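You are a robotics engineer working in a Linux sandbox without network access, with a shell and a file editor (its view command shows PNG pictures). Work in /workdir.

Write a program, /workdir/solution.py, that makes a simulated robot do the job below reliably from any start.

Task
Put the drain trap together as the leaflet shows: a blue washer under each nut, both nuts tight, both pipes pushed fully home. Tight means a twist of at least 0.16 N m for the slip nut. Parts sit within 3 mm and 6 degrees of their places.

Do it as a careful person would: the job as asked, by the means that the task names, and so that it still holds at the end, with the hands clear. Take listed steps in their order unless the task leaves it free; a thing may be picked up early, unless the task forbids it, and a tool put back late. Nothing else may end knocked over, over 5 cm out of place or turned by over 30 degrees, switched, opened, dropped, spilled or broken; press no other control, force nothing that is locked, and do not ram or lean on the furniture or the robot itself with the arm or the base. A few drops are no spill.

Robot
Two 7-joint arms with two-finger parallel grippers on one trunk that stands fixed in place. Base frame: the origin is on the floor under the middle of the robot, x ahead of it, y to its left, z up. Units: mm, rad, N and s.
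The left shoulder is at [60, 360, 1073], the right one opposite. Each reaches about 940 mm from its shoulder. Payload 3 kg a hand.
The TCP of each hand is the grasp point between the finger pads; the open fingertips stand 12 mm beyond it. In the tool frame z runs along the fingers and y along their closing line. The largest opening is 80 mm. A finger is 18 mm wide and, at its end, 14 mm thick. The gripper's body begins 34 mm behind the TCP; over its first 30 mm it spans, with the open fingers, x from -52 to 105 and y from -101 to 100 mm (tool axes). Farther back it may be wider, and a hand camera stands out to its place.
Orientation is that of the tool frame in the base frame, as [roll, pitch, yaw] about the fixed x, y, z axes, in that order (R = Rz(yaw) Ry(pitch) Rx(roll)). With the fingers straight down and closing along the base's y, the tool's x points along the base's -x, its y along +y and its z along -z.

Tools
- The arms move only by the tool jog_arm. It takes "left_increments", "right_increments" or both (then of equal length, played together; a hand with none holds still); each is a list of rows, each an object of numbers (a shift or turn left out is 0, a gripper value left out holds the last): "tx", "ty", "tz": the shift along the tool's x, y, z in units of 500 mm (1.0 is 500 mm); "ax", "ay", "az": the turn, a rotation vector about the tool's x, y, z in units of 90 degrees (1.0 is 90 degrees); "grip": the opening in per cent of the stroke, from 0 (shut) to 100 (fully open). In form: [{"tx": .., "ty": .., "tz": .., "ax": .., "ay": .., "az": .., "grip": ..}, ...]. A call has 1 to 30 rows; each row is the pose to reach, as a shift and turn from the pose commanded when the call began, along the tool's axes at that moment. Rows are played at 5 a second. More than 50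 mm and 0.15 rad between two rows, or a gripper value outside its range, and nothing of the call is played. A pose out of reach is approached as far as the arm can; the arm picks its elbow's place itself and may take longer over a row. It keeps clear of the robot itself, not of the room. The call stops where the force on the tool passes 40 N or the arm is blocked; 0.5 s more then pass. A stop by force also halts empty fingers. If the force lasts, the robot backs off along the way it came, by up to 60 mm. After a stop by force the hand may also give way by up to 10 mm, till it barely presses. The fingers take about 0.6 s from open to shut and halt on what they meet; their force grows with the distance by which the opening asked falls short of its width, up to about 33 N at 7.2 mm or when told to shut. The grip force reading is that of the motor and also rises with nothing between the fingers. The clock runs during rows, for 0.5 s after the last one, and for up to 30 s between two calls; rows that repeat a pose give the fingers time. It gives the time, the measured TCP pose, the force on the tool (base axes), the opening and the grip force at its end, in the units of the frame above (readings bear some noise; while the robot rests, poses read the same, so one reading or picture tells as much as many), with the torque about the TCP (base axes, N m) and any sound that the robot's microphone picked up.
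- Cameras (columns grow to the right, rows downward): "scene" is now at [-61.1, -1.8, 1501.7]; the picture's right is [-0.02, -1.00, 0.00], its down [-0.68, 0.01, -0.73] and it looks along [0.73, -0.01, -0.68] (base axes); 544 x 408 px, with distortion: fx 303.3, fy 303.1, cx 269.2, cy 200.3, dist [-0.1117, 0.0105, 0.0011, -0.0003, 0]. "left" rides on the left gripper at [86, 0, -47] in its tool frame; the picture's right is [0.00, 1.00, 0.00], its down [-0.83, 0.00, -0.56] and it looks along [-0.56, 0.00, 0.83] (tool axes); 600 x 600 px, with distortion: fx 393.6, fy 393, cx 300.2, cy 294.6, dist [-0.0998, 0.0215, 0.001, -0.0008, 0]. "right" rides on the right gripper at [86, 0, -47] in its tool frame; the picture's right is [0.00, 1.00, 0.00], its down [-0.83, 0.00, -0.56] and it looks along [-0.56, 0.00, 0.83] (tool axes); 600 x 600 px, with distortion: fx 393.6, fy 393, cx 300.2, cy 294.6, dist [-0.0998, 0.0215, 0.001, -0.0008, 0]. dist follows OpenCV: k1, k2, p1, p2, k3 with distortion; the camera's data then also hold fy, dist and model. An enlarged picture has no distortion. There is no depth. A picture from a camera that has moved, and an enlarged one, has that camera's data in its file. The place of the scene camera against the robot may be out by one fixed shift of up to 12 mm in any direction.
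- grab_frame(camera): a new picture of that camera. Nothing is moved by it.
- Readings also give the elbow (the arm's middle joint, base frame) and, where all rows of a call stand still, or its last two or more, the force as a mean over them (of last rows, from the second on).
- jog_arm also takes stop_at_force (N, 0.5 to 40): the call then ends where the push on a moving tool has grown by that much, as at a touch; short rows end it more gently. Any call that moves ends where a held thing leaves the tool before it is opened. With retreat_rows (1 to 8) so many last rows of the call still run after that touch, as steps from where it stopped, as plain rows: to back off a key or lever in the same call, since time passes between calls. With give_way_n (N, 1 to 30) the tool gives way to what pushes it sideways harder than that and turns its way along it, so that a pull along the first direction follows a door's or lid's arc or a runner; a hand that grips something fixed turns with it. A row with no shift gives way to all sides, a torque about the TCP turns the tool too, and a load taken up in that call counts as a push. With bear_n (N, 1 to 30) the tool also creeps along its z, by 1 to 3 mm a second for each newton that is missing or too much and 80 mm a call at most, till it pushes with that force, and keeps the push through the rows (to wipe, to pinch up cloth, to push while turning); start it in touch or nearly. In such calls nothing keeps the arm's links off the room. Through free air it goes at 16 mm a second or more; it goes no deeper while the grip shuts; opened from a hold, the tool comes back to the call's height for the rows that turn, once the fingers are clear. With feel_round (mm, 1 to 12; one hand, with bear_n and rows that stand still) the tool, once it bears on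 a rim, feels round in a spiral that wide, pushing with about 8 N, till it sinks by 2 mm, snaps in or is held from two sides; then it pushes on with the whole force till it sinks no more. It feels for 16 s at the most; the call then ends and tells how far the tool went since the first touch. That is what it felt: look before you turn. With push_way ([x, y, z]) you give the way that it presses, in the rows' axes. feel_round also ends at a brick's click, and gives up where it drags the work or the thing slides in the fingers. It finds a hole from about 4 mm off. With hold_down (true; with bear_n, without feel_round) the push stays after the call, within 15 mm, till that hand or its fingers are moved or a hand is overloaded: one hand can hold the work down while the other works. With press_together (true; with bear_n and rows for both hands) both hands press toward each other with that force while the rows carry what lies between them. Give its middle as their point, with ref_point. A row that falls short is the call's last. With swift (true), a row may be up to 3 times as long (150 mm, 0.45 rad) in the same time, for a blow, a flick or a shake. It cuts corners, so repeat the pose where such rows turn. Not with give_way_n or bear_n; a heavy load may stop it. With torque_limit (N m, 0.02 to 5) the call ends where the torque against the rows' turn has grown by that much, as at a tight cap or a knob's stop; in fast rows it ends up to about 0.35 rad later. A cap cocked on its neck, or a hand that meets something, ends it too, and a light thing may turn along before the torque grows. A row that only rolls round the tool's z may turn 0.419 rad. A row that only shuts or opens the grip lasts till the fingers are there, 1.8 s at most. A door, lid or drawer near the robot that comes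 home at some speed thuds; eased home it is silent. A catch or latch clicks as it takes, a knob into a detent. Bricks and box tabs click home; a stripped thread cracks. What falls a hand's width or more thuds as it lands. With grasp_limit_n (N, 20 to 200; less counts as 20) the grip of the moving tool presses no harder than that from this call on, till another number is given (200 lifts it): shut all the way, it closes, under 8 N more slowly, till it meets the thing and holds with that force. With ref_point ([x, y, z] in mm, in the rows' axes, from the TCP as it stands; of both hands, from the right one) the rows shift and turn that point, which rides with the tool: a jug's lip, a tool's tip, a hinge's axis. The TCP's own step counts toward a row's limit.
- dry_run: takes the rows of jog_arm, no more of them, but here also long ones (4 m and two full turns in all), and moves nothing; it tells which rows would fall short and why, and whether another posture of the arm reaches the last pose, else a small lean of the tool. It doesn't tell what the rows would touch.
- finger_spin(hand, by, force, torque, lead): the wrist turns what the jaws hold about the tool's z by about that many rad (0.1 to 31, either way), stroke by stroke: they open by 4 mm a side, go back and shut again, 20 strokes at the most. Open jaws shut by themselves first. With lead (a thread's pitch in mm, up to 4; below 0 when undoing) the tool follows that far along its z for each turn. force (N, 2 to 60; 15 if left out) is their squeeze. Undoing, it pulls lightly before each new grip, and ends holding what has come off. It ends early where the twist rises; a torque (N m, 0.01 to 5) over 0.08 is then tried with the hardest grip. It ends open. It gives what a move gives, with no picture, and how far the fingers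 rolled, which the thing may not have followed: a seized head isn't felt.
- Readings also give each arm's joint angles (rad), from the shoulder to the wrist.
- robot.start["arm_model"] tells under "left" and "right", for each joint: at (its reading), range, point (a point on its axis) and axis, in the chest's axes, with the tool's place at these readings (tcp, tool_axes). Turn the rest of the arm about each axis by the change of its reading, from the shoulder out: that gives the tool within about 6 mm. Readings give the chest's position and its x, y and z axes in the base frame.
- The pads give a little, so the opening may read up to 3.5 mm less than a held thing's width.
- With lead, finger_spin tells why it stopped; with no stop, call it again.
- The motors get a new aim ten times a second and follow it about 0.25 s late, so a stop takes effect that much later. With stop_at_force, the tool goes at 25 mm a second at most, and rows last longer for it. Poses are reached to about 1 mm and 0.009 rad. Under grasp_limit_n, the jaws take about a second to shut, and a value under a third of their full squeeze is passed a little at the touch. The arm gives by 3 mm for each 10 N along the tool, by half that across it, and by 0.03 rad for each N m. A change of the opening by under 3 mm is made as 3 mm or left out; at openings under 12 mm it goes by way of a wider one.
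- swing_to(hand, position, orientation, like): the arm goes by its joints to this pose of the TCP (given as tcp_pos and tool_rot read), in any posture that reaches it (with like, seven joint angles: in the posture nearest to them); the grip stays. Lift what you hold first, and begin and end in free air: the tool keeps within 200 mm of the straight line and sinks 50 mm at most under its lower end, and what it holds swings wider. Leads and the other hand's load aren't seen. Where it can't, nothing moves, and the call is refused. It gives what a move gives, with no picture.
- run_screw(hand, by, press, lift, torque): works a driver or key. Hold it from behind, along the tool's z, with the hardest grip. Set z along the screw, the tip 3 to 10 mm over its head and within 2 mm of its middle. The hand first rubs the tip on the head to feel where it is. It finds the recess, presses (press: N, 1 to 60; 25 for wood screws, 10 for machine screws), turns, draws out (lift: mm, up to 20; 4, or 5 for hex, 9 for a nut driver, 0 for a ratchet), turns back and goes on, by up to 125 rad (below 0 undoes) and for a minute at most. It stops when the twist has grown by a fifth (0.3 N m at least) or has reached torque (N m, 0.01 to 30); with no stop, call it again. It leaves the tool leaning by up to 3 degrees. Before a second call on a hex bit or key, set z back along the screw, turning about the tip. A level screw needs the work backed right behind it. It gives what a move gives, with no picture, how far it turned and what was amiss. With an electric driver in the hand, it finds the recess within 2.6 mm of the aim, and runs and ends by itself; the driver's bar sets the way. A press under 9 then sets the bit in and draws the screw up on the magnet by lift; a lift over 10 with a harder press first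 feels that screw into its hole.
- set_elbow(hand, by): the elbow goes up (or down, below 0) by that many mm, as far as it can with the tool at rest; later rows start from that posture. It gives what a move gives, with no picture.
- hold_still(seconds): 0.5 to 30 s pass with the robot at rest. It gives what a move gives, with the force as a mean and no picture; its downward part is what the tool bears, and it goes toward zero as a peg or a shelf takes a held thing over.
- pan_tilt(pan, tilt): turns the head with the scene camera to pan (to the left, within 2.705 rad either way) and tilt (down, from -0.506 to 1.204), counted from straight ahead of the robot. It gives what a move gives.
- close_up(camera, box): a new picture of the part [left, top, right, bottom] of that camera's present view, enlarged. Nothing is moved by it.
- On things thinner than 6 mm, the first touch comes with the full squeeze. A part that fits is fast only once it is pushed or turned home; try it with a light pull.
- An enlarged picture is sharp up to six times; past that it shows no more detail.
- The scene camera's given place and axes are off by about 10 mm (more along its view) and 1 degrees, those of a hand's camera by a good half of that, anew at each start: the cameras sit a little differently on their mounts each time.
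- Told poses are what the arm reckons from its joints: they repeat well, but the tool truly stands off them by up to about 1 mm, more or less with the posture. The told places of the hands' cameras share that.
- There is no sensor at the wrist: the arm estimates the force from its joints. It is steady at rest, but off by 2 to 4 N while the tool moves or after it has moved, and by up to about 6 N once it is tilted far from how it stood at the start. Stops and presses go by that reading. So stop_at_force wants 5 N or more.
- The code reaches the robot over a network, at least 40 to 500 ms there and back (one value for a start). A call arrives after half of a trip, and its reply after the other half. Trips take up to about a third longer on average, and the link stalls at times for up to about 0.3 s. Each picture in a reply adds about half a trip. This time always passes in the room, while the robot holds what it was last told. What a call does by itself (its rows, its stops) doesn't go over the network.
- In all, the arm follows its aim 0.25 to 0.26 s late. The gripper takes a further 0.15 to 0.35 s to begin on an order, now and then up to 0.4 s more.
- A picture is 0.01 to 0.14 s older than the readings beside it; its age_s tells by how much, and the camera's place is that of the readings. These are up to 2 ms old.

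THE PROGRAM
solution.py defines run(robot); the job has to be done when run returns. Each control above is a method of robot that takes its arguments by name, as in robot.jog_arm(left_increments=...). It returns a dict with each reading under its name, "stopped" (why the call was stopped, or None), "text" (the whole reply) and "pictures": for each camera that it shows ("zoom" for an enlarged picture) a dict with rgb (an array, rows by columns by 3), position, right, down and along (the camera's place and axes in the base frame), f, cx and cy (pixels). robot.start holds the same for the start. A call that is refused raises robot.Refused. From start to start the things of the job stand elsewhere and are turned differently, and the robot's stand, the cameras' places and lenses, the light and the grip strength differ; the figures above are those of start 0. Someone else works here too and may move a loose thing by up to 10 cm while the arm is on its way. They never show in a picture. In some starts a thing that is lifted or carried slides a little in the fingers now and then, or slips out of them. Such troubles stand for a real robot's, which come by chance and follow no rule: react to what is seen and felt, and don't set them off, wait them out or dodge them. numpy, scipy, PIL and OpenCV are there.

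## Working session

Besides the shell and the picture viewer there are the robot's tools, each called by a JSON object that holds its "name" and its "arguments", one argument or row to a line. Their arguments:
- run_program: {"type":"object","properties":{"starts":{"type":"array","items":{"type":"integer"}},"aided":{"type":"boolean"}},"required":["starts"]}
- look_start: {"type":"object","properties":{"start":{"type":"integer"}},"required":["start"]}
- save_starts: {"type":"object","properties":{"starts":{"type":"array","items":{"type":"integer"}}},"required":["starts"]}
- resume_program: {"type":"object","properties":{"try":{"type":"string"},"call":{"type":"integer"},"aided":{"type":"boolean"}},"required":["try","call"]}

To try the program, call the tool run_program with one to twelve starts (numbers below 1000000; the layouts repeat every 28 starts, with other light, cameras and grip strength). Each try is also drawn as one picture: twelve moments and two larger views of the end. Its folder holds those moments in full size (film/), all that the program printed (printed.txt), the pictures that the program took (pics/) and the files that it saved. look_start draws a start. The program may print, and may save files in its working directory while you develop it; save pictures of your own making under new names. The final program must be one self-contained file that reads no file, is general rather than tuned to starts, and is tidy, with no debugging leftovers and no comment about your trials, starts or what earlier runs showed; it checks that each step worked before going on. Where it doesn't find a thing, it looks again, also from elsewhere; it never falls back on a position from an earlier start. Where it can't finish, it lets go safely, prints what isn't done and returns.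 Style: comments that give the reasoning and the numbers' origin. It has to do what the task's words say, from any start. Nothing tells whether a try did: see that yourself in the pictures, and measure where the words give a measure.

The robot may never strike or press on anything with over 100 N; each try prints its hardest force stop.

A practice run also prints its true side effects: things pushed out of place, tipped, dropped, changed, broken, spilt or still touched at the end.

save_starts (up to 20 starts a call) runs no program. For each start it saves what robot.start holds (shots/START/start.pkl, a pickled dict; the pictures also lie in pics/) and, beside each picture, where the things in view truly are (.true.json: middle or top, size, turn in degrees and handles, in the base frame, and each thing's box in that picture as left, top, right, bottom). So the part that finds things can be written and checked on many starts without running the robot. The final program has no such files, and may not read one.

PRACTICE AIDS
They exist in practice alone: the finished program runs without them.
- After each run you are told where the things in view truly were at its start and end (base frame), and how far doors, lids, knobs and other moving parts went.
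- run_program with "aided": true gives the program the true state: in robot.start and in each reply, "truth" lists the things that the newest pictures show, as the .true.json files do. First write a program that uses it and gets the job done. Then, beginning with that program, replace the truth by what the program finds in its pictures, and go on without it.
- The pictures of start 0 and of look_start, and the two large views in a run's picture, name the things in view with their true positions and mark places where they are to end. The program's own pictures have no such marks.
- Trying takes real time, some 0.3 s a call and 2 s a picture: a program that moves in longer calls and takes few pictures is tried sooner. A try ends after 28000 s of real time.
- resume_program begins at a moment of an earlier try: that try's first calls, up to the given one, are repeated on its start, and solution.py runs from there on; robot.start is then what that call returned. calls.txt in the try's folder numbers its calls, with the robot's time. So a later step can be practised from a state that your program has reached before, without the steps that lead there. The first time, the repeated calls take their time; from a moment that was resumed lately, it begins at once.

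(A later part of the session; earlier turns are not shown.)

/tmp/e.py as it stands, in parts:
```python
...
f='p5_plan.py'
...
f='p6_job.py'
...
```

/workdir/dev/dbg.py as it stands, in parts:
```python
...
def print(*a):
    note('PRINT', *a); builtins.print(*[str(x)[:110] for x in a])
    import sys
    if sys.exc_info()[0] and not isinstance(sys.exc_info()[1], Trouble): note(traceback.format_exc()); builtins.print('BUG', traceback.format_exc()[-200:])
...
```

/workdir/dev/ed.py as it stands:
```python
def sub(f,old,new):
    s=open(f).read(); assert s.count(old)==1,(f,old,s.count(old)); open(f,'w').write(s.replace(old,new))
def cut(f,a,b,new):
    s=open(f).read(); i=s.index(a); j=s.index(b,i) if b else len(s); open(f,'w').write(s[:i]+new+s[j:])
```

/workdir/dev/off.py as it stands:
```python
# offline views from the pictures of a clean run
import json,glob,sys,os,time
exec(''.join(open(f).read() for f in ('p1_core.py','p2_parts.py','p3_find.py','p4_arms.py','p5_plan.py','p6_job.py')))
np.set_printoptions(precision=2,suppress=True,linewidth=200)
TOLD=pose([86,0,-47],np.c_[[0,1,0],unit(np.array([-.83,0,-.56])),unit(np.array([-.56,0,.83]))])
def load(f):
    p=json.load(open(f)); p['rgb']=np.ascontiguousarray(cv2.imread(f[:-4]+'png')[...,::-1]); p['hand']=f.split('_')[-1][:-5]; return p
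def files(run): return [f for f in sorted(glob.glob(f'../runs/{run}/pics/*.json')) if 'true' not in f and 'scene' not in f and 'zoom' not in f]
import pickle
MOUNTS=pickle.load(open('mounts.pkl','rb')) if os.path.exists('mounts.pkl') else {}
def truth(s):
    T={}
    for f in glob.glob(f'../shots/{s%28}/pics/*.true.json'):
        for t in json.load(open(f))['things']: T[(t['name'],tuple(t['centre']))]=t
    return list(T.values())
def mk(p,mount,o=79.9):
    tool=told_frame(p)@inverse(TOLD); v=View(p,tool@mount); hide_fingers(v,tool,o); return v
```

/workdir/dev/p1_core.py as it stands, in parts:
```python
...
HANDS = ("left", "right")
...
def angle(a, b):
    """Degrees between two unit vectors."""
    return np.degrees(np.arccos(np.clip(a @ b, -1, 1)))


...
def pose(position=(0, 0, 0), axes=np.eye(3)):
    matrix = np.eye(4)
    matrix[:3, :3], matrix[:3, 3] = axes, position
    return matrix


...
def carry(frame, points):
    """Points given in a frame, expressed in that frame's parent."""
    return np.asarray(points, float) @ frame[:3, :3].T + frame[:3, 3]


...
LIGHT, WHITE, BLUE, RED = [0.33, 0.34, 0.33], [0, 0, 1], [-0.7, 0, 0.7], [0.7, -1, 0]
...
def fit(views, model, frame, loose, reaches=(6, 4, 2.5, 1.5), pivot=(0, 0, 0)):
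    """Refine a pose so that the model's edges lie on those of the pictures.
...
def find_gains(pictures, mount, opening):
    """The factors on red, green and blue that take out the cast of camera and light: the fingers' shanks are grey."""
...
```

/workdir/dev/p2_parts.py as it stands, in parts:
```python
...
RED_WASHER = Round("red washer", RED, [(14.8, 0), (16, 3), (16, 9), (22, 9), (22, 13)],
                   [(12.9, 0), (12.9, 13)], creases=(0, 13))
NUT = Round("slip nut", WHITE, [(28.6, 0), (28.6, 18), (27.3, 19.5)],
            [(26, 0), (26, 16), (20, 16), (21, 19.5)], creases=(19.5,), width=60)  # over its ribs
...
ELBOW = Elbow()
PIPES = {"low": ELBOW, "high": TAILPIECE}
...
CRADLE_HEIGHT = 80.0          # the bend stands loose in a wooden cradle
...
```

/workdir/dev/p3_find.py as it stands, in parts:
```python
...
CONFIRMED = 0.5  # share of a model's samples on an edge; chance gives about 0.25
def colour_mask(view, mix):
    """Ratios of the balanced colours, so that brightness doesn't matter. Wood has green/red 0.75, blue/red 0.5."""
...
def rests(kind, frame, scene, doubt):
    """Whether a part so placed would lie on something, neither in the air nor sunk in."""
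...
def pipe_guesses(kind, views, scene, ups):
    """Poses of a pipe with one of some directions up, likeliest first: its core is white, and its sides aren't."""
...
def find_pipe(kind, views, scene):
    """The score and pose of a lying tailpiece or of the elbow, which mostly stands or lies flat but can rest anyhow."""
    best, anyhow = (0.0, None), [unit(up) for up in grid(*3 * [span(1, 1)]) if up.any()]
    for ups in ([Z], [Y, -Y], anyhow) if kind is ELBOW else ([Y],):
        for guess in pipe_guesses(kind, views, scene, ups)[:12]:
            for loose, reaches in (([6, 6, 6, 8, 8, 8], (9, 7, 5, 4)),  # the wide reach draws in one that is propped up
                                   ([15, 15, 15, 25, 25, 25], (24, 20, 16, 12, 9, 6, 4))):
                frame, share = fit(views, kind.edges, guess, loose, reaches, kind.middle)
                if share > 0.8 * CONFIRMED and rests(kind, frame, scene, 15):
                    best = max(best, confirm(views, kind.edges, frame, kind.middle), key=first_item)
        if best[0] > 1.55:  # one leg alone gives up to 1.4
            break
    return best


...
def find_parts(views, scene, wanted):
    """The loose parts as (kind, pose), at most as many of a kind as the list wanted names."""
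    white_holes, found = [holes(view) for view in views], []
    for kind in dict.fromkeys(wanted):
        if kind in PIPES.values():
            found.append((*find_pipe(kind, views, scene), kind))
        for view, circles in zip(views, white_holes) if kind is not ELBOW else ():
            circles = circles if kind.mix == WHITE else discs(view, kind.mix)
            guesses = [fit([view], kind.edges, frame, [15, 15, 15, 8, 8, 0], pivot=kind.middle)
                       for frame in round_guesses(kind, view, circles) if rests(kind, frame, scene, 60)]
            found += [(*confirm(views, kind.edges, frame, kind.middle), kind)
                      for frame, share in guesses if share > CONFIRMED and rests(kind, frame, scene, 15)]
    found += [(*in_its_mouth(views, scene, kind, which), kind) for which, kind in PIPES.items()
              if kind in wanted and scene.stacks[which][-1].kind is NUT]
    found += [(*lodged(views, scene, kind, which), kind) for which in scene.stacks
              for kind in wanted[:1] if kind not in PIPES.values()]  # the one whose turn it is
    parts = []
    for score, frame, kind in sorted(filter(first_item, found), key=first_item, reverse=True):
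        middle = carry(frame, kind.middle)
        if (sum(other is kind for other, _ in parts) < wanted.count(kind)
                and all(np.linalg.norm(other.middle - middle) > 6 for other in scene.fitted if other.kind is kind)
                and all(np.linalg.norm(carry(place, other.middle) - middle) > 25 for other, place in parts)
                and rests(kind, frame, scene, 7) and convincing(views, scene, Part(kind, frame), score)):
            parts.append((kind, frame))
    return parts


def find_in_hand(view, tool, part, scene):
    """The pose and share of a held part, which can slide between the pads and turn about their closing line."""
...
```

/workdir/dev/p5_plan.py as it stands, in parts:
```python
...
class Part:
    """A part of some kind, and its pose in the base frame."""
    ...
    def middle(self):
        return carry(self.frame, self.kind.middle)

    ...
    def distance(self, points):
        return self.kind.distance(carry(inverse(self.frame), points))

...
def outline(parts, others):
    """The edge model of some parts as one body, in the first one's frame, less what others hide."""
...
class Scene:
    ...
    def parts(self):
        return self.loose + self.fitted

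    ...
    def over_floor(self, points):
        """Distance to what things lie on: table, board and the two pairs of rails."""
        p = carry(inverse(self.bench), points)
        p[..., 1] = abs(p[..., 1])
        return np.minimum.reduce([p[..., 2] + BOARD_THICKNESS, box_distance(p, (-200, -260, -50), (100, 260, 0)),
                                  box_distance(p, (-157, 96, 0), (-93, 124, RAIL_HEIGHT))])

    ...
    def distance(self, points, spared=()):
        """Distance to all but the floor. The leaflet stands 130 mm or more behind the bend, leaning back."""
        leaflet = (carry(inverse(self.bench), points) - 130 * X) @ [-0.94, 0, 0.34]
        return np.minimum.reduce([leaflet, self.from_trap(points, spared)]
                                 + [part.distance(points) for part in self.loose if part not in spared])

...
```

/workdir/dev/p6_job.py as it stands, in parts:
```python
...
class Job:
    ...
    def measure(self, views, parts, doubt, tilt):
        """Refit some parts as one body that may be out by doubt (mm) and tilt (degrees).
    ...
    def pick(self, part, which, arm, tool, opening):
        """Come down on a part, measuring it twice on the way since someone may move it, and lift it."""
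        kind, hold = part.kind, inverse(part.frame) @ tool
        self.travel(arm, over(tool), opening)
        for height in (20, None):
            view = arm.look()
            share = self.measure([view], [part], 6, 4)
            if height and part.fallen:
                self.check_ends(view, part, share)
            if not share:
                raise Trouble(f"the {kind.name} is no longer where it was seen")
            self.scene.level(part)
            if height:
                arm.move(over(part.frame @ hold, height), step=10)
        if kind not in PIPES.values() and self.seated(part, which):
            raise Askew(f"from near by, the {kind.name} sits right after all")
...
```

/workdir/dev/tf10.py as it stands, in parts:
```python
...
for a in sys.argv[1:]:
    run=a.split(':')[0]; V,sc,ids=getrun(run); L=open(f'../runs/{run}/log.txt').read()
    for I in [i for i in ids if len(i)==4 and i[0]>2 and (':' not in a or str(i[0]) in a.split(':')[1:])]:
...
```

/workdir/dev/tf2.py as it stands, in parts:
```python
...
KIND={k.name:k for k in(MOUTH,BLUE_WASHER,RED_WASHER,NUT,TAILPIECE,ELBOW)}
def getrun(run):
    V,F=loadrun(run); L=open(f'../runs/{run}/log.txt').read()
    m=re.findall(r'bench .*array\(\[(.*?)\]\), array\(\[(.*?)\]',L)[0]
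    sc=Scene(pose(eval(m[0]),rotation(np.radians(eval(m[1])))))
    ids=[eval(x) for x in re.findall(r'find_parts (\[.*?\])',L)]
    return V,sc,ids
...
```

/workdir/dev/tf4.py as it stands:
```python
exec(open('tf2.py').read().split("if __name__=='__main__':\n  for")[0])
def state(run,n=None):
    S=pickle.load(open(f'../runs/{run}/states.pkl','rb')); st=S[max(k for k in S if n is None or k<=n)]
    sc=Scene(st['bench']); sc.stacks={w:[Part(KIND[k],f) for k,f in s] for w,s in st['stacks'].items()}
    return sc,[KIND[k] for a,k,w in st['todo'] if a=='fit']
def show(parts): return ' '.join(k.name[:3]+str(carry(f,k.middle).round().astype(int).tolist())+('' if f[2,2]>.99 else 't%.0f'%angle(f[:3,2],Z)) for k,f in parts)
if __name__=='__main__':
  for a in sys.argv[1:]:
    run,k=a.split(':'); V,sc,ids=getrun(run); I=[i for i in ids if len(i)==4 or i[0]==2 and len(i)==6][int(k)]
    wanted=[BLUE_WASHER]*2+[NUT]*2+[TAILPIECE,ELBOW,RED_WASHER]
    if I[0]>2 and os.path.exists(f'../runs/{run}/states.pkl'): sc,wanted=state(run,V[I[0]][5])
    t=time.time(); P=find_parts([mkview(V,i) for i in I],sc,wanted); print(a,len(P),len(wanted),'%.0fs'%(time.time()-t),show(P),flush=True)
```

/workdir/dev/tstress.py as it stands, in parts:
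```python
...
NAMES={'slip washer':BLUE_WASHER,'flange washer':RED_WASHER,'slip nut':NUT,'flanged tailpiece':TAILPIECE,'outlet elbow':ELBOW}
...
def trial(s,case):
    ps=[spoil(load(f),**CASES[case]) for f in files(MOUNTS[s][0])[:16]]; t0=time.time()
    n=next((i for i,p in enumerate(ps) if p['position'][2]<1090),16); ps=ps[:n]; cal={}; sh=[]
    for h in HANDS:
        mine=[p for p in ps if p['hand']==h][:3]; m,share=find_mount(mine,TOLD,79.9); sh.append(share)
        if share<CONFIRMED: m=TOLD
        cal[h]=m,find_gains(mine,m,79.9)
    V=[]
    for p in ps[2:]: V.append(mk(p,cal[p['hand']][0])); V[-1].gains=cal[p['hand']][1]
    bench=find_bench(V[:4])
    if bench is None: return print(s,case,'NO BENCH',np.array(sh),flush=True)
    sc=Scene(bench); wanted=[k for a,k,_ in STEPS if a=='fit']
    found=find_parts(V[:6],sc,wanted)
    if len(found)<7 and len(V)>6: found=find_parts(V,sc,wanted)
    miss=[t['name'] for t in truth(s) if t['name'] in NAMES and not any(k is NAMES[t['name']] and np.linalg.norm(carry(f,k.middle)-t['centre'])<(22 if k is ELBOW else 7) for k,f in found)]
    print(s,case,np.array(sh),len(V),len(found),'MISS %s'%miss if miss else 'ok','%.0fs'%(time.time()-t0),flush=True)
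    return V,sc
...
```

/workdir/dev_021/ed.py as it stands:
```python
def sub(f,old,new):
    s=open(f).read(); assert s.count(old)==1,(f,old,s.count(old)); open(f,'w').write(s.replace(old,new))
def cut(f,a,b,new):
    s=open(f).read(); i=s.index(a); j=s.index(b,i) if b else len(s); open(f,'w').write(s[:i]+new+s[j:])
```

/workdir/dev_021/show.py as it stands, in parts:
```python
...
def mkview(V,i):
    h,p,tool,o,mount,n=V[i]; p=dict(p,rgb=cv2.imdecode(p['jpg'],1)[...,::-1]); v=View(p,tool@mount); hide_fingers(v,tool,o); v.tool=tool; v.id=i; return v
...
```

```bash
cd /workdir/dev; cat o1.txt o2.txt | grep -c ok; cat o1.txt o2.txt | grep -v ok; cat > tmp.py <<'E'
exec(open('tstress.py').read().split("if __name__")[0])
for s in (7,10):
    V,sc=trial(s,'plain'); print(MOUNTS[s][0],[(t['centre'],t['tilt']) for t in truth(s) if 'flange w' in t['name']])
    print([(carry(f,k.middle),f[:3,2]) for k,f in find_parts(V,sc,[NUT,RED_WASHER]) if k is RED_WASHER])
    os.system(f'grep -m2 "red washer \\|TRUE flange w" ../runs/{MOUNTS[s][0]}/log.txt')
E
OMP_NUM_THREADS=1 python3 tmp.py; sed -n 1,12p show.py
```

```text
102
10 plain [0.97 0.93] 6 7 MISS ['flange washer'] 24s
136 plain [0.96 0.94] 6 7 MISS ['slip nut'] 33s
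7 plain [0.96 0.95] 6 7 MISS ['flange washer'] 23s
7 plain [0.96 0.95] 6 7 MISS ['flange washer'] 27s
      TRUE flange washer [580.0, 140.0, 755.0] yaw 79.0 tilt 44 [731.0, 778.0]
     red washer [579.97 139.56 751.49] [-0.67  0.03  0.74]
022_start7 [([580.0, 140.0, 755.0], 44)]
[(array([579.89, 144.8 , 748.95]), array([-0.68,  0.05,  0.73]))]
10 plain [0.97 0.93] 6 7 MISS ['flange washer'] 26s
      TRUE flange washer [602.0, -186.0, 764.0] yaw -23.0 tilt 0 [758.0, 771.0]
     red washer [ 602.05 -186.63  764.49] [-0.01 -0.02  1.  ]
021_start10 [([602.0, -186.0, 764.0], 0)]
[(array([ 609.04, -185.88,  767.28]), array([ 0.01, -0.02,  1.  ]))]
# show.py run cols size items... ; item = fit index, or vN for a whole view
import sys
for f in('p1_core','p2_parts','util'): exec(open('/workdir/dev/'+f+'.py').read())
def loadrun(run):
    return pickle.load(open(glob.glob(f'/workdir/runs/{run}/dbg.pkl')[0],'rb'))
def mkview(V,i):
    h,p,tool,o,mount,n=V[i]; p=dict(p,rgb=cv2.imdecode(p['jpg'],1)[...,::-1]); v=View(p,tool@mount); hide_fingers(v,tool,o); v.tool=tool; v.id=i; return v
if __name__=='__main__':
    V,F=loadrun(sys.argv[1]); size=int(sys.argv[3]); ims=[]
    for it in sys.argv[4:]:
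        if '_start' in it: V,F=loadrun(it); continue
        if it[0]=='v': im=overlay(mkview(V,int(it[1:])),[],size,crop=False); txt=it
```

```bash
cd /workdir/dev; cat > tmp.py <<'E'
exec(open('tstress.py').read().split("if __name__")[0])
_c=confirm
def _cc(views,model,frame,pivot):
    o=_c(views,model,frame,pivot)
    if o[0]: print('   %.2f'%o[0],carry(frame,pivot).round(),'->',carry(o[1],pivot).round(1),o[1][:3,2],np.array([fit([v],model,frame,[2,2,2,3,3,3],(5,2.5,1.5),pivot)[1] for v in views]),np.array([fit([v],model,o[1],[2,2,2,3,3,3],(5,2.5,1.5),pivot)[1] for v in views]))
    return o
for s,k in ((7,RED_WASHER),(10,RED_WASHER),(136,NUT)):
    confirm=_c; V,sc=trial(s,'plain'); print([(t['centre'],t['tilt']) for t in truth(s) if NAMES.get(t['name']) is k]); confirm=_cc
    find_parts(V,sc,[k])
E
OMP_NUM_THREADS=1 python3 tmp.py
```

```text
7 plain [0.96 0.95] 6 7 MISS ['flange washer'] 25s
[([580.0, 140.0, 755.0], 44)]
   1.91 [577. 142. 751.] -> [577.5 142.  748.7] [-0.68  0.02  0.74] [0.96 0.   0.82 0.93 0.94 0.92] [0.95 0.   0.82 0.94 0.93 0.94]
   1.05 [571. 136. 741.] -> [573.  140.6 749.4] [-0.38  0.23  0.9 ] [0.51 0.   0.55 0.31 0.22 0.45] [0.56 0.   0.57 0.35 0.41 0.4 ]
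   1.92 [576. 140. 744.] -> [577.4 142.  748.6] [-0.68  0.02  0.74] [0.97 0.   0.82 0.94 0.94 0.93] [0.95 0.   0.82 0.95 0.95 0.92]
   1.87 [580. 153. 743.] -> [581.3 142.2 751.8] [-0.69  0.04  0.72] [0.06 0.   0.11 0.97 0.91 0.18] [0.97 0.   0.82 0.94 0.93 0.91]
   1.36 [582. 143. 750.] -> [582.8 137.3 754.9] [-0.78  0.54  0.33] [0.17 0.   0.17 0.66 0.7  0.22] [0.23 0.   0.35 0.61 0.72 0.17]
   1.91 [580. 149. 746.] -> [579.9 144.8 748.9] [-0.68  0.05  0.73] [0.96 0.   0.12 0.96 0.94 0.34] [0.94 0.   0.82 0.93 0.94 0.92]
10 plain [0.97 0.93] 6 7 MISS ['flange washer'] 26s
[([602.0, -186.0, 764.0], 0)]
   1.91 [ 611. -184.  756.] -> [ 609.1 -185.9  767.4] [ 0.   -0.03  1.  ] [0.   0.94 0.1  0.95 0.07 0.95] [0.   0.9  0.81 0.92 0.75 0.89]
   1.68 [ 612. -184.  756.] -> [ 609.7 -185.5  766.9] [-0.22 -0.18  0.96] [0.   0.81 0.12 0.86 0.17 0.4 ] [0.   0.76 0.77 0.89 0.63 0.87]
   1.61 [ 603. -206.  754.] -> [ 604.2 -187.1  767.7] [-0.03  0.    1.  ] [0.   0.06 0.84 0.1  0.77 0.08] [0.   0.92 0.83 0.91 0.74 0.93]
   1.12 [ 603. -204.  760.] -> [ 603.8 -189.8  771.1] [-0.05 -0.37 -0.93] [0.   0.13 0.55 0.11 0.57 0.12] [0.   0.32 0.5  0.28 0.54 0.17]
   1.93 [ 607. -180.  754.] -> [ 609.1 -185.9  767.4] [ 0.   -0.03  1.  ] [0.   0.96 0.14 0.97 0.13 0.96] [0.   0.91 0.81 0.91 0.74 0.88]
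   1.94 [ 604. -179.  753.] -> [ 609.  -185.9  767.3] [ 0.01 -0.02  1.  ] [0.   0.96 0.15 0.97 0.15 0.97] [0.   0.91 0.8  0.93 0.76 0.92]
   1.03 [792. -29. 872.] -> [791.8 -28.9 873.6] [ 0.3  -0.54  0.78] [0.48 0.25 0.52 0.21 0.51 0.23] [0.22 0.25 0.55 0.2  0.53 0.23]
136 plain [0.96 0.94] 6 7 MISS ['slip nut'] 26s
[([605.0, 298.0, 768.0], 0), ([720.0, -110.0, 768.0], 0)]
   1.50 [608. 295. 770.] -> [606.6 295.  771.5] [0.01 0.04 1.  ] [0.75 0.   0.73 0.68 0.6  0.75] [0.75 0.   0.76 0.67 0.61 0.74]
   1.44 [610. 296. 766.] -> [607.5 294.9 772.3] [-0.08  0.04  1.  ] [0.73 0.   0.7  0.42 0.34 0.38] [0.74 0.   0.67 0.6  0.58 0.76]
   1.60 [ 722. -111.  774.] -> [ 720.7 -110.6  774. ] [-0. -0.  1.] [0.82 0.67 0.77 0.61 0.62 0.79] [0.79 0.68 0.75 0.62 0.62 0.79]
   1.28 [ 717. -102.  785.] -> [ 718.  -102.7  784.6] [ 0.45 -0.88 -0.15] [0.7  0.24 0.43 0.22 0.17 0.58] [0.6  0.19 0.44 0.21 0.16 0.43]
   1.59 [ 724. -115.  769.] -> [ 721.  -110.8  774.3] [-0.01  0.02  1.  ] [0.8  0.51 0.76 0.48 0.23 0.79] [0.81 0.67 0.75 0.62 0.64 0.79]
   1.60 [ 721. -109.  771.] -> [ 720.7 -110.5  774. ] [ 0.   -0.01  1.  ] [0.82 0.68 0.75 0.65 0.65 0.79] [0.83 0.66 0.78 0.64 0.63 0.78]
   1.51 [605. 292. 765.] -> [606.8 295.  772.1] [0.02 0.06 1.  ] [0.76 0.   0.72 0.49 0.48 0.76] [0.76 0.   0.7  0.69 0.59 0.75]
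   1.23 [607. 296. 780.] -> [607.  295.8 780.5] [-0.09 -0.31 -0.95] [0.43 0.   0.7  0.53 0.39 0.36] [0.38 0.   0.72 0.52 0.41 0.36]
   1.59 [ 721. -106.  779.] -> [ 720.9 -110.3  774.6] [-0.  0.  1.] [0.78 0.65 0.74 0.34 0.65 0.81] [0.82 0.67 0.76 0.62 0.66 0.8 ]
   1.62 [ 723. -121.  767.] -> [ 721.1 -109.4  775.8] [-0.    0.03  1.  ] [0.82 0.23 0.77 0.19 0.17 0.8 ] [0.8  0.69 0.76 0.62 0.64 0.8 ]
   1.61 [ 720. -110.  771.] -> [ 720.7 -110.5  773.9] [-0.   -0.01  1.  ] [0.82 0.68 0.76 0.64 0.67 0.79] [0.82 0.68 0.77 0.64 0.63 0.78]
   1.19 [ 721. -108.  782.] -> [ 721.  -107.7  781.2] [ 0.02  0.05 -1.  ] [0.39 0.55 0.59 0.51 0.6  0.46] [0.45 0.55 0.58 0.51 0.58 0.56]
   1.16 [806. 113. 837.] -> [798.6  93.7 850.4] [0.04 0.05 1.  ] [0.25 0.22 0.2  0.57 0.58 0.25] [0.18 0.28 0.24 0.5  0.58 0.44]
   1.37 [ 720. -108.  768.] -> [ 720.5 -109.7  772.9] [ 0.04 -0.07  1.  ] [0.52 0.69 0.55 0.62 0.68 0.66] [0.82 0.67 0.76 0.64 0.66 0.8 ]
   1.13 [ 721. -109.  786.] -> [ 720.6 -109.5  785.5] [ 0.02  0.02 -1.  ] [0.39 0.54 0.47 0.54 0.59 0.41] [0.45 0.57 0.46 0.54 0.6  0.24]
   1.54 [606. 295. 773.] -> [606.6 295.  771.6] [0.02 0.04 1.  ] [0.78 0.   0.7  0.67 0.58 0.76] [0.74 0.   0.7  0.67 0.59 0.75]
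   1.15 [604. 300. 784.] -> [604.2 301.7 783.9] [ 0.15 -0.89 -0.43] [0.21 0.   0.26 0.56 0.58 0.18] [0.22 0.   0.23 0.57 0.58 0.28]
   1.23 [607. 288. 776.] -> [605.9 291.1 772.8] [-0.17  0.86  0.49] [0.23 0.   0.25 0.56 0.67 0.21] [0.29 0.   0.29 0.57 0.67 0.2 ]
   1.08 [797.  94. 848.] -> [795.4  81.7 857.9] [ 0.01 -0.05  1.  ] [0.18 0.26 0.3  0.5  0.57 0.34] [0.16 0.41 0.25 0.43 0.53 0.29]
   1.52 [606. 295. 771.] -> [606.6 295.  771.5] [0.01 0.04 1.  ] [0.77 0.   0.73 0.68 0.6  0.74] [0.75 0.   0.73 0.67 0.59 0.75]
```

```bash
cd /workdir/dev; python3 - <<'E'
from ed import *
sub('p3_find.py','''            parts.append((kind, frame))
    return parts
''','''            parts.append((kind, frame))
    # A rough guess often suits one camera only; the other one's views now join in and fix the distance.
    return [(kind, confirm(views, outline([Part(kind, frame)], scene.fitted), frame, kind.middle)[1])
            for kind, frame in parts]
''')
sub('p6_job.py','''            share = self.measure([view], [part], 6, 4)
            if height and part.fallen:''','''            share = self.measure([view], [part], 10 if height else 6, 4)
            if height and part.fallen:''')
sub('tstress.py',"'%.0fs'%(time.time()-t0),flush=True)","'%.0fs'%(time.time()-t0),'err %.1f'%max(min(np.linalg.norm(carry(f,k.middle)-t['centre']) for t in truth(s)) for k,f in found if k is not ELBOW),flush=True)")
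E
cat > treg.py <<'E'
# the recorded re-surveys again, against what they gave then
exec(open('tf4.py').read().split("if __name__=='__main__':\n  for a")[0])
for run in sys.argv[1:]:
    try: V,sc,ids=getrun(run)
    except Exception as e: print(run,'unreadable'); continue
    L=open(f'../runs/{run}/log.txt').read(); G={}
    for h in HANDS:
        mine=[v for v in V[2:6] if v[0]==h]; G[h]=find_gains([dict(v[1],rgb=cv2.imdecode(v[1]['jpg'],1)[...,::-1]) for v in mine],mine[-1][4],79.9)
    for I in [i for i in ids if len(i)==4 and i[0]>2][:4]:
        sc,wanted=state(run,V[I[0]][5]); views=[mkview(V,i) for i in I]
        for v,i in zip(views,I): v.gains=G[V[i][0]]
        old=[]
        for l in L[L.index('find_parts '+str(I)):].split('\n')[1:9]:
            m=re.match(r'     ([a-z ]+) \[(.*?)\]',l)
            if not m or m[1] not in KIND: break
            old.append((m[1],np.array(list(map(float,m[2].split())))))
        new=[(k.name,carry(f,k.middle)) for k,f in find_parts(views,sc,wanted)]
        d=lambda A,B:[(n,p.round()) for n,p in A if not any(n==m and np.linalg.norm(p-q)<9 for m,q in B)]
        print(run,I[0],len(wanted),len(old),len(new),*(['LOST',d(old,new),'GAINED',d(new,old)] if d(old,new) or d(new,old) else ['same']),flush=True)
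E
export OMP_NUM_THREADS=1; python3 tstress.py plain:7,10,136,132 plain:-30// cold:114,120 warm:118,122 dark:119,128 bright:129,133 blur:134,122 grain:118,135 pale:114 murk:128,114 > o1.txt 2>&1 & python3 treg.py $(ls -d ../runs/029_* ../runs/030_* ../runs/031_* | cut -d/ -f3) > o2.txt 2>&1; wait
```

```text
Still running in the background as job /tmp/bash_jobs.1000/31458c552f09 (pid 12417).
```

```bash
cd /workdir/dev; ls /tmp/bash_jobs.1000/31458c552f09; pgrep -af "tstress|treg" | cut -c1-80; awk '{printf "%s %s %s/%s %s err%s; ",$1,$2,$(NF-5),$(NF-4),$(NF-3),$NF}' o1.txt; echo; grep -v " ok " o1.txt; grep -c same o2.txt; grep -v same o2.txt | sed 's/array//g'; tail -1 o2.txt
```

```text
pid
stderr
stdout
waiter
7 plain 6/7 ok err7.0; 10 plain MISS/['flange washer'] err8.2; 136 plain 6/7 ok err6.2; 132 plain 14/7 ok err4.4; 107 plain 6/7 ok err2.9; 108 plain 6/7 ok err3.9; 109 plain 6/7 ok err3.3; 110 plain 6/7 ok err3.2; 111 plain 6/7 ok err5.4; 112 plain 6/7 ok err4.4; 113 plain 6/7 ok err4.5; 114 plain 6/7 ok err3.8; 115 plain 6/7 ok err3.6; 116 plain 6/7 ok err4.8; 117 plain 6/7 ok err3.5; 118 plain 6/7 ok err3.5; 119 plain 8/7 ok err4.2; 120 plain 6/7 ok err3.7; 121 plain 6/7 ok err3.7; 122 plain 6/7 ok err3.5; 123 plain 6/7 ok err4.0; 124 plain 6/7 ok err3.8; 125 plain 6/7 ok err5.1; 126 plain 6/7 ok err4.8; 127 plain 6/7 ok err4.0; 128 plain 6/7 ok err3.6; 129 plain 6/7 ok err5.2; 130 plain 6/7 ok err4.3; 131 plain 6/7 ok err4.1; 132 plain 14/7 ok err4.4; 133 plain 6/7 ok err3.6; 134 plain 6/7 ok err2.8; 135 plain 6/7 ok err3.6; 136 plain 6/7 ok err6.2; 114 cold 6/7 ok err4.7; 120 cold 6/7 ok err4.5; 118 warm 6/7 ok err4.0; 122 warm 6/7 ok err3.5; 119 dark MISS/['outlet elbow'] err4.3; 128 dark 6/7 ok err3.5; 129 bright 6/7 ok err5.1; 
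10 plain [0.97 0.93] 6 7 MISS ['flange washer'] 26s err 8.2
119 dark [0.88 0.82] 8 6 MISS ['outlet elbow'] 94s err 4.3
107
029_start31 41 2 2 2 LOST [('slip nut', ([856., 229., 786.]))] GAINED [('slip nut', ([800., -29., 877.]))]
029_start31 50 2 1 2 LOST [] GAINED [('slip nut', ([800., -29., 876.]))]
029_start38 40 3 2 3 LOST [] GAINED [('blue washer', ([792.,  55., 912.]))]
029_start53 27 3 2 3 LOST [] GAINED [('blue washer', ([787.,  60., 913.]))]
029_start53 34 3 2 3 LOST [] GAINED [('blue washer', ([787.,  59., 913.]))]
029_start53 41 3 2 3 LOST [] GAINED [('blue washer', ([787.,  60., 913.]))]
031_start54 35 5 5 5 same
```

```bash
cd /workdir/dev; grep -h "TRUE slip nut" ../runs/029_start31/log.txt | tail -2; cat > tmp.py <<'E'
exec(open('tstress.py').read().split("if __name__")[0])
_fp=find_parts; find_parts=lambda *a:[(NUT,pose())]*7
for case in ('plain','dark'):
    V,sc=trial(119,case)
    print([int(np.median(v.rgb[...,0])) for v in V])
    for g in pipe_guesses(ELBOW,V,sc,[Z])[:3]:
        f,sh=fit(V,ELBOW.edges,g,[6,6,6,8,8,8],(9,7,5,4),ELBOW.middle); print(carry(g,ELBOW.middle),carry(f,ELBOW.middle),'%.2f'%sh,np.array([fit([v],ELBOW.edges,f,[2,2,2,3,3,3],(5,2.5,1.5),ELBOW.middle)[1] for v in V]))
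cv2.imwrite('../pics/m.png',cv2.resize(np.hstack([np.vstack([v.rgb[::-1,::-1,::-1].astype('u1'),np.dstack([colour_mask(v,m)*255 for m in (BLUE,WHITE,RED)])[::-1,::-1]]) for v in V[:5]]),None,fx=.45,fy=.45,interpolation=cv2.INTER_AREA))
E
OMP_NUM_THREADS=1 python3 tmp.py
```

```text
      TRUE slip nut [793.0, 60.0, 905.0] yaw -124.0 tilt 0 [895.0, 915.0]
      TRUE slip nut [794.0, 60.0, 905.0] yaw -138.0 tilt 0 [895.0, 915.0]
119 plain [0.98 0.91] 8 7 MISS ['slip washer', 'slip washer', 'flanged tailpiece', 'outlet elbow', 'flange washer', 'slip nut', 'slip nut'] 4s err 954.7
[133, 166, 146, 156, 175, 163, 163, 143]
[ 807.67 -124.23  829.98] [ 813.28 -128.61  830.49] 0.40 [0.99 0.55 0.84 0.88 0.92 0.8  1.   0.94]
[ 803.69 -128.25  861.98] [ 807.3  -130.33  854.29] 0.27 [0.47 0.5  0.48 0.23 0.24 0.44 0.39 0.57]
[ 811.63 -116.21  811.98] [ 812.05 -127.64  831.82] 0.45 [0.98 0.65 0.82 0.89 0.93 0.82 1.   0.94]
119 dark [0.88 0.81] 8 7 MISS ['slip washer', 'slip washer', 'flanged tailpiece', 'outlet elbow', 'flange washer', 'slip nut', 'slip nut'] 3s err 954.7
[60, 74, 65, 70, 79, 73, 73, 64]
[ 806.74 -123.56  830.06] [ 811.92 -127.72  832.09] 0.40 [0.99 0.65 0.82 0.76 0.84 0.82 0.99 0.93]
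[ 810.51 -119.34  812.06] [ 811.86 -127.65  832.16] 0.41 [0.99 0.65 0.82 0.77 0.84 0.84 0.99 0.92]
[ 802.96 -127.77  862.06] [ 807.71 -129.8   854.1 ] 0.23 [0.41 0.29 0.48 0.2  0.18 0.37 0.34 0.49]
```

View /workdir/pics/m.png

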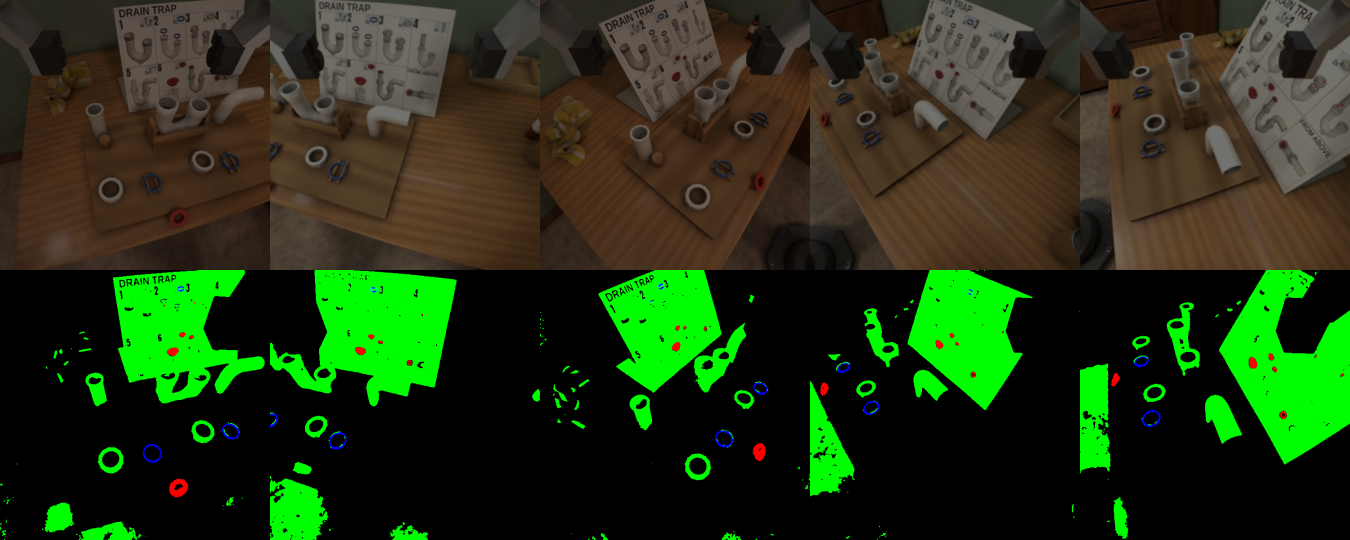

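```bash
cd /workdir/dev; tail -8 o1.txt; pkill -f tstress.py; python3 - <<'E'
from ed import *
sub('p3_find.py','''                frame, share = fit(views, kind.edges, guess, loose, reaches, kind.middle)
                if share > 0.8 * CONFIRMED and rests(kind, frame, scene, 15):''','''                frame = fit(views, kind.edges, guess, loose, reaches, kind.middle)[0]
                if rests(kind, frame, scene, 15):''')
sub('treg.py','for run in sys.argv[1:]:','''_cv=convincing
def convincing(views,scene,part,score):
    ok=_cv(views,scene,part,score)
    if part.kind not in PIPES.values() and scene.over_floor(part.middle)>CRADLE_HEIGHT:
        m=outline([part],scene.fitted); each=np.array([fit([v],m,part.frame,[2,2,2,1,1,1],(4,2.5,1.5),part.kind.middle)[1] for v in views])
        print('   CAND',run,I[0],part.kind.name,part.middle.round(),'t%.0f'%angle(part.frame[:3,2],Z),ok,'score %.2f joint %.2f'%(score,fit(views,m,part.frame,6*[1],(2.5,1.5))[1]),each,'mean %.2f'%each[each>0].mean())
    return ok
for run in sys.argv[1:]:''')
E
export OMP_NUM_THREADS=1; python3 treg.py $(ls -d ../runs/029_* ../runs/028_start4* | cut -d/ -f3) > o1.txt 2>&1 & python3 treg.py $(ls -d  ../runs/030_* ../runs/031_* | cut -d/ -f3) > o2.txt 2>&1; wait
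```

```text
114 cold [0.95 0.96] 6 7 ok 38s err 4.7
120 cold [0.97 0.94] 6 7 ok 44s err 4.5
118 warm [0.93 0.94] 6 7 ok 33s err 4.0
122 warm [0.94 0.94] 6 7 ok 33s err 3.5
119 dark [0.88 0.82] 8 6 MISS ['outlet elbow'] 94s err 4.3
128 dark [0.88 0.92] 6 7 ok 28s err 3.5
129 bright [0.94 0.92] 6 7 ok 31s err 5.1
133 bright [0.97 0.95] 6 7 ok 33s err 4.3
Still running in the background as job /tmp/bash_jobs.1000/7195dc8205c0 (pid 12784).
```

```bash
cd /workdir/dev; cat o1.txt o2.txt | grep -c same; cat o1.txt o2.txt | grep LOST | sed 's/array//g'; cat o1.txt o2.txt | grep CAND | sed 's/   CAND 0//; s/_start/:/; s/  */ /g' | awk '{print $NF, $0}' | sort -n | cut -d' ' -f2- | head -48;  cat o1.txt o2.txt | grep -c CAND
```

```text
122
029_start31 41 2 2 2 LOST [('slip nut', ([856., 229., 786.]))] GAINED [('slip nut', ([800., -29., 877.]))]
029_start31 50 2 1 2 LOST [] GAINED [('slip nut', ([800., -29., 876.]))]
029_start38 40 3 2 3 LOST [] GAINED [('blue washer', ([792.,  55., 912.]))]
029_start53 27 3 2 3 LOST [] GAINED [('blue washer', ([787.,  60., 913.]))]
029_start53 34 3 2 3 LOST [] GAINED [('blue washer', ([787.,  59., 913.]))]
029_start53 41 3 2 3 LOST [] GAINED [('blue washer', ([787.,  60., 913.]))]
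29:31 41 slip nut [800. -29. 877.] t145 True score 1.43 joint 0.62 [0.67 0.67 0.74 0.6 ] mean 0.67
29:31 31 slip nut [801. -33. 876.] t37 True score 1.48 joint 0.62 [0.74 0.59 0.61 0.77] mean 0.68
29:29 41 slip nut [792. 25. 879.] t28 True score 1.55 joint 0.67 [0.82 0.58 0.84 0.53] mean 0.69
29:30 48 slip nut [799. 25. 876.] t39 True score 1.55 joint 0.69 [0.85 0.67 0.63 0.65] mean 0.70
29:31 50 slip nut [800. -29. 876.] t35 True score 1.58 joint 0.71 [0.69 0.78 0.79 0.6 ] mean 0.72
29:53 34 blue washer [787. 59. 913.] t61 True score 1.65 joint 0.68 [0.62 0.8 0.76 0.7 ] mean 0.72
29:30 38 slip nut [793. 21. 877.] t19 True score 1.52 joint 0.67 [0.7 0.7 0.76 0.74] mean 0.73
29:53 41 blue washer [787. 59. 913.] t61 True score 1.62 joint 0.62 [0.66 0.8 0.75 0.7 ] mean 0.73
30:31 36 blue washer [793. 60. 908.] t1 True score 1.62 joint 0.70 [0.84 0.72 0.67 0.69] mean 0.73
29:29 31 slip nut [801. 18. 877.] t38 True score 1.65 joint 0.73 [0.6 0.79 0.87 0.75] mean 0.75
29:33 51 slip nut [798. 104. 907.] t37 True score 1.51 joint 0.65 [0.71 0.85 0.72 0.76] mean 0.76
29:35 54 slip nut [795. 101. 906.] t38 True score 1.68 joint 0.69 [0.81 0.68 0.87 0.67] mean 0.76
31:50 27 blue washer [793. -41. 907.] t1 True score 1.64 joint 0.60 [0.78 0.84 0.74 0.71] mean 0.76
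29:53 27 blue washer [787. 59. 912.] t61 True score 1.70 joint 0.67 [0.67 0.86 0.78 0.77] mean 0.77
29:33 61 slip nut [791. 112. 908.] t29 True score 1.71 joint 0.56 [0.68 0.84 0.75 0.87] mean 0.79
29:31 21 blue washer [794. 60. 908.] t0 True score 1.65 joint 0.78 [0.81 0.8 0.82 0.79] mean 0.80
29:39 62 slip nut [792. 66. 906.] t37 True score 1.80 joint 0.74 [0.95 0.76 0.8 0.7 ] mean 0.80
30:30 51 blue washer [793. 110. 908.] t1 True score 1.62 joint 0.78 [0.92 0.76 0.74 0.82] mean 0.81
30:46 43 blue washer [793. 111. 907.] t0 True score 1.77 joint 0.57 [0.87 0.81 0.75 0.82] mean 0.81
29:30 21 blue washer [793. 104. 909.] t16 True score 1.87 joint 0.71 [0.97 0.87 0.62 0.83] mean 0.82
29:35 64 slip nut [794. 115. 907.] t32 True score 1.88 joint 0.67 [0.76 0.87 0.68 0.97] mean 0.82
29:29 61 slip nut [796. 107. 908.] t32 True score 1.61 joint 0.78 [0.79 0.88 0.8 0.86] mean 0.83
29:34 63 slip nut [796. -32. 906.] t36 True score 1.81 joint 0.74 [0.82 0.82 0.94 0.74] mean 0.83
29:35 41 slip nut [793. 18. 881.] t1 True score 1.67 joint 0.79 [0.79 0.75 0.88 0.87] mean 0.83
29:39 38 slip nut [791. -31. 878.] t15 True score 1.73 joint 0.75 [0.73 0.88 0.86 0.84] mean 0.83
29:40 61 slip nut [791. 13. 907.] t15 True score 1.78 joint 0.76 [0.74 0.83 0.82 0.95] mean 0.83
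30:43 26 blue washer [791. -29. 883.] t74 True score 1.82 joint 0.77 [0.96 0.7 0.82 0.84] mean 0.83
30:50 33 blue washer [ 791. -125. 881.] t47 True score 1.81 joint 0.74 [0.77 0.8 0.88 0.88] mean 0.83
31:43 27 blue washer [793. 56. 908.] t10 True score 1.84 joint 0.80 [0.87 0.9 0.86 0.7 ] mean 0.83
29:29 21 blue washer [793. 111. 909.] t0 True score 1.79 joint 0.72 [0.89 0.86 0.82 0.8 ] mean 0.84
29:33 38 slip nut [794. 19. 882.] t1 True score 1.69 joint 0.63 [0.75 0.87 0.9 0.86] mean 0.84
29:34 38 slip nut [ 793. -130. 881.] t1 True score 1.67 joint 0.79 [0.85 0.79 0.87 0.86] mean 0.84
29:36 51 slip nut [792. 160. 912.] t1 True score 1.71 joint 0.75 [0.79 0.82 0.91 0.86] mean 0.84
29:53 21 blue washer [793. 54. 909.] t17 True score 1.89 joint 0.79 [0.93 0.96 0.75 0.72] mean 0.84
29:36 38 slip nut [792. 70. 882.] t1 True score 1.69 joint 0.70 [0.85 0.81 0.88 0.85] mean 0.85
29:37 43 slip nut [798. -81. 877.] t29 True score 1.77 joint 0.81 [0.88 0.82 0.88 0.82] mean 0.85
29:39 49 slip nut [793. -31. 881.] t1 True score 1.69 joint 0.79 [0.82 0.83 0.88 0.88] mean 0.85
29:40 38 slip nut [792. -80. 882.] t1 True score 1.72 joint 0.75 [0.83 0.82 0.88 0.89] mean 0.85
30:35 51 blue washer [795. 109. 907.] t0 True score 1.80 joint 0.76 [0.91 0.89 0.77 0.89] mean 0.86
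29:37 65 slip nut [793. 10. 912.] t1 True score 1.77 joint 0.81 [0.85 0.86 0.91 0.88] mean 0.87
30:30 41 blue washer [789. 109. 909.] t10 True score 1.87 joint 0.78 [0.93 0.88 0.79 0.87] mean 0.87
29:38 40 blue washer [792. 55. 912.] t57 True score 1.88 joint 0.86 [0.92 0.82 0.91 0.88] mean 0.88
30:41 46 blue washer [794. 21. 882.] t69 True score 1.94 joint 0.82 [0.68 0.95 0.92 0.98] mean 0.88
30:43 14 blue washer [796. -28. 879.] t9 True score 1.87 joint 0.82 [0.92 0.92 0.84 0.82] mean 0.88
31:31 14 blue washer [789. -29. 879.] t12 True score 1.88 joint 0.83 [0.93 0.9 0.84 0.85] mean 0.88
31:31 27 blue washer [791. 65. 909.] t17 True score 1.82 joint 0.79 [0.88 0.89 0.89 0.88] mean 0.88
31:41 27 blue washer [797. 112. 908.] t11 True score 1.88 joint 0.72 [0.94 0.85 0.92 0.8 ] mean 0.88
30:31 14 blue washer [792. -26. 879.] t13 True score 1.89 joint 0.82 [0.92 0.94 0.83 0.86] mean 0.89
97
```

```bash
cd /workdir/dev; sed -e 's/find_parts(views,sc,wanted)\]/find_parts(views,sc,3*[wanted[0] if wanted[0] not in PIPES.values() else RED_WASHER])]/' treg.py > treg2.py; export OMP_NUM_THREADS=1; timeout 560 python3 -u treg2.py $(ls -d ../runs/026_* ../runs/028_* | cut -d/ -f3) > o1.txt 2>&1 & timeout 560 python3 -u treg2.py $(ls -d  ../runs/024_* ../runs/029_* ../runs/030_* | cut -d/ -f3) > o2.txt 2>&1; wait; cat o1.txt o2.txt | grep CAND | sed 's/   CAND 0//; s/_start/:/; s/  */ /g' | awk '$NF>0.42 && $NF<0.69 {print $NF, $0}' | sort -n | cut -d' ' -f2- | tail -32; cat o1.txt o2.txt | grep -c "CAND.*False"
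```

```text
28:41 52 red washer [795. 22. 883.] t161 False score 1.28 joint 0.42 [0.47 0.29 0.54 0.6 ] mean 0.48
28:44 59 red washer [ 796. -131. 883.] t159 False score 1.43 joint 0.36 [0.37 0.39 0.36 0.8 ] mean 0.48
24:45 49 red washer [797. 56. 912.] t163 True score 1.20 joint 0.45 [0.4 0.55 0.33 0.66] mean 0.49
24:46 52 red washer [796. 24. 883.] t162 True score 1.46 joint 0.51 [0.53 0.44 0.66 0.33] mean 0.49
24:46 59 red washer [795. 24. 884.] t162 False score 1.20 joint 0.42 [0.41 0.55 0.62 0.37] mean 0.49
24:47 69 red washer [796. 65. 882.] t162 False score 1.39 joint 0.39 [0.35 0.59 0.3 0.71] mean 0.49
26:52 60 red washer [797. 65. 881.] t162 False score 1.30 joint 0.35 [0.41 0.57 0.3 0.66] mean 0.49
28:47 66 red washer [795. 67. 883.] t161 False score 1.40 joint 0.43 [0.37 0.54 0.31 0.73] mean 0.49
24:41 73 red washer [796. 16. 882.] t160 False score 1.41 joint 0.37 [0.37 0.53 0.3 0.81] mean 0.50
28:38 46 slip nut [793. 51. 914.] t11 False score 1.06 joint 0.39 [0.52 0.6 0.38 0.5 ] mean 0.50
24:37 53 red washer [796. 16. 912.] t161 False score 1.44 joint 0.45 [0.48 0.44 0.79 0.35] mean 0.51
26:48 84 red washer [ 796. -130. 884.] t160 True score 1.60 joint 0.46 [0.45 0.59 0.65 0.37] mean 0.51
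26:52 64 red washer [796. 66. 882.] t161 False score 1.37 joint 0.44 [0.39 0.58 0.35 0.74] mean 0.51
26:49 78 red washer [796. -33. 882.] t161 True score 1.21 joint 0.49 [0.43 0.64 0.42 0.6 ] mean 0.52
26:55 75 red washer [797. 18. 882.] t160 True score 1.35 joint 0.47 [0.42 0.59 0.38 0.69] mean 0.52
26:60 65 red washer [794. 68. 884.] t160 False score 1.31 joint 0.42 [0.39 0.69 0.34 0.64] mean 0.52
24:34 54 red washer [ 796. -125. 882.] t148 False score 1.10 joint 0.43 [0.53 0.49 0.5 0.62] mean 0.53
26:33 61 red washer [797. 18. 885.] t162 False score 1.30 joint 0.39 [0.45 0.67 0.38 0.63] mean 0.53
26:55 63 red washer [796. 20. 884.] t161 False score 1.45 joint 0.44 [0.42 0.63 0.71 0.37] mean 0.53
24:42 57 red washer [796. -30. 885.] t160 True score 1.54 joint 0.47 [0.41 0.5 0.35 0.88] mean 0.54
26:48 71 red washer [ 795. -132. 884.] t161 True score 1.39 joint 0.45 [0.44 0.65 0.37 0.71] mean 0.54
26:54 66 red washer [796. -26. 883.] t161 True score 1.57 joint 0.46 [0.49 0.46 0.56 0.64] mean 0.54
28:43 82 red washer [797. -35. 881.] t159 False score 1.33 joint 0.40 [0.43 0.49 0.44 0.81] mean 0.54
24:41 65 red washer [795. 16. 882.] t161 False score 1.22 joint 0.39 [0.44 0.57 0.38 0.81] mean 0.55
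26:37 52 red washer [796. -85. 883.] t163 False score 1.36 joint 0.39 [0.46 0.7 0.35 0.69] mean 0.55
26:48 54 red washer [ 796. -131. 884.] t161 False score 1.60 joint 0.44 [0.48 0.61 0.41 0.71] mean 0.55
26:51 52 red washer [796. -27. 884.] t163 True score 1.20 joint 0.49 [0.56 0.37 0.65 0.62] mean 0.55
28:43 70 red washer [797. -35. 882.] t162 True score 1.42 joint 0.48 [0.41 0.79 0.45 0.57] mean 0.55
24:48 59 red washer [ 795. -127. 883.] t163 True score 1.15 joint 0.50 [0.53 0.41 0.59 0.72] mean 0.56
28:43 59 red washer [795. -33. 884.] t162 True score 1.51 joint 0.50 [0.54 0.68 0.37 0.74] mean 0.58
29:31 41 slip nut [800. -29. 877.] t145 True score 1.43 joint 0.62 [0.67 0.67 0.74 0.6 ] mean 0.67
29:31 31 slip nut [801. -33. 876.] t37 True score 1.48 joint 0.62 [0.74 0.59 0.61 0.77] mean 0.68
64
```

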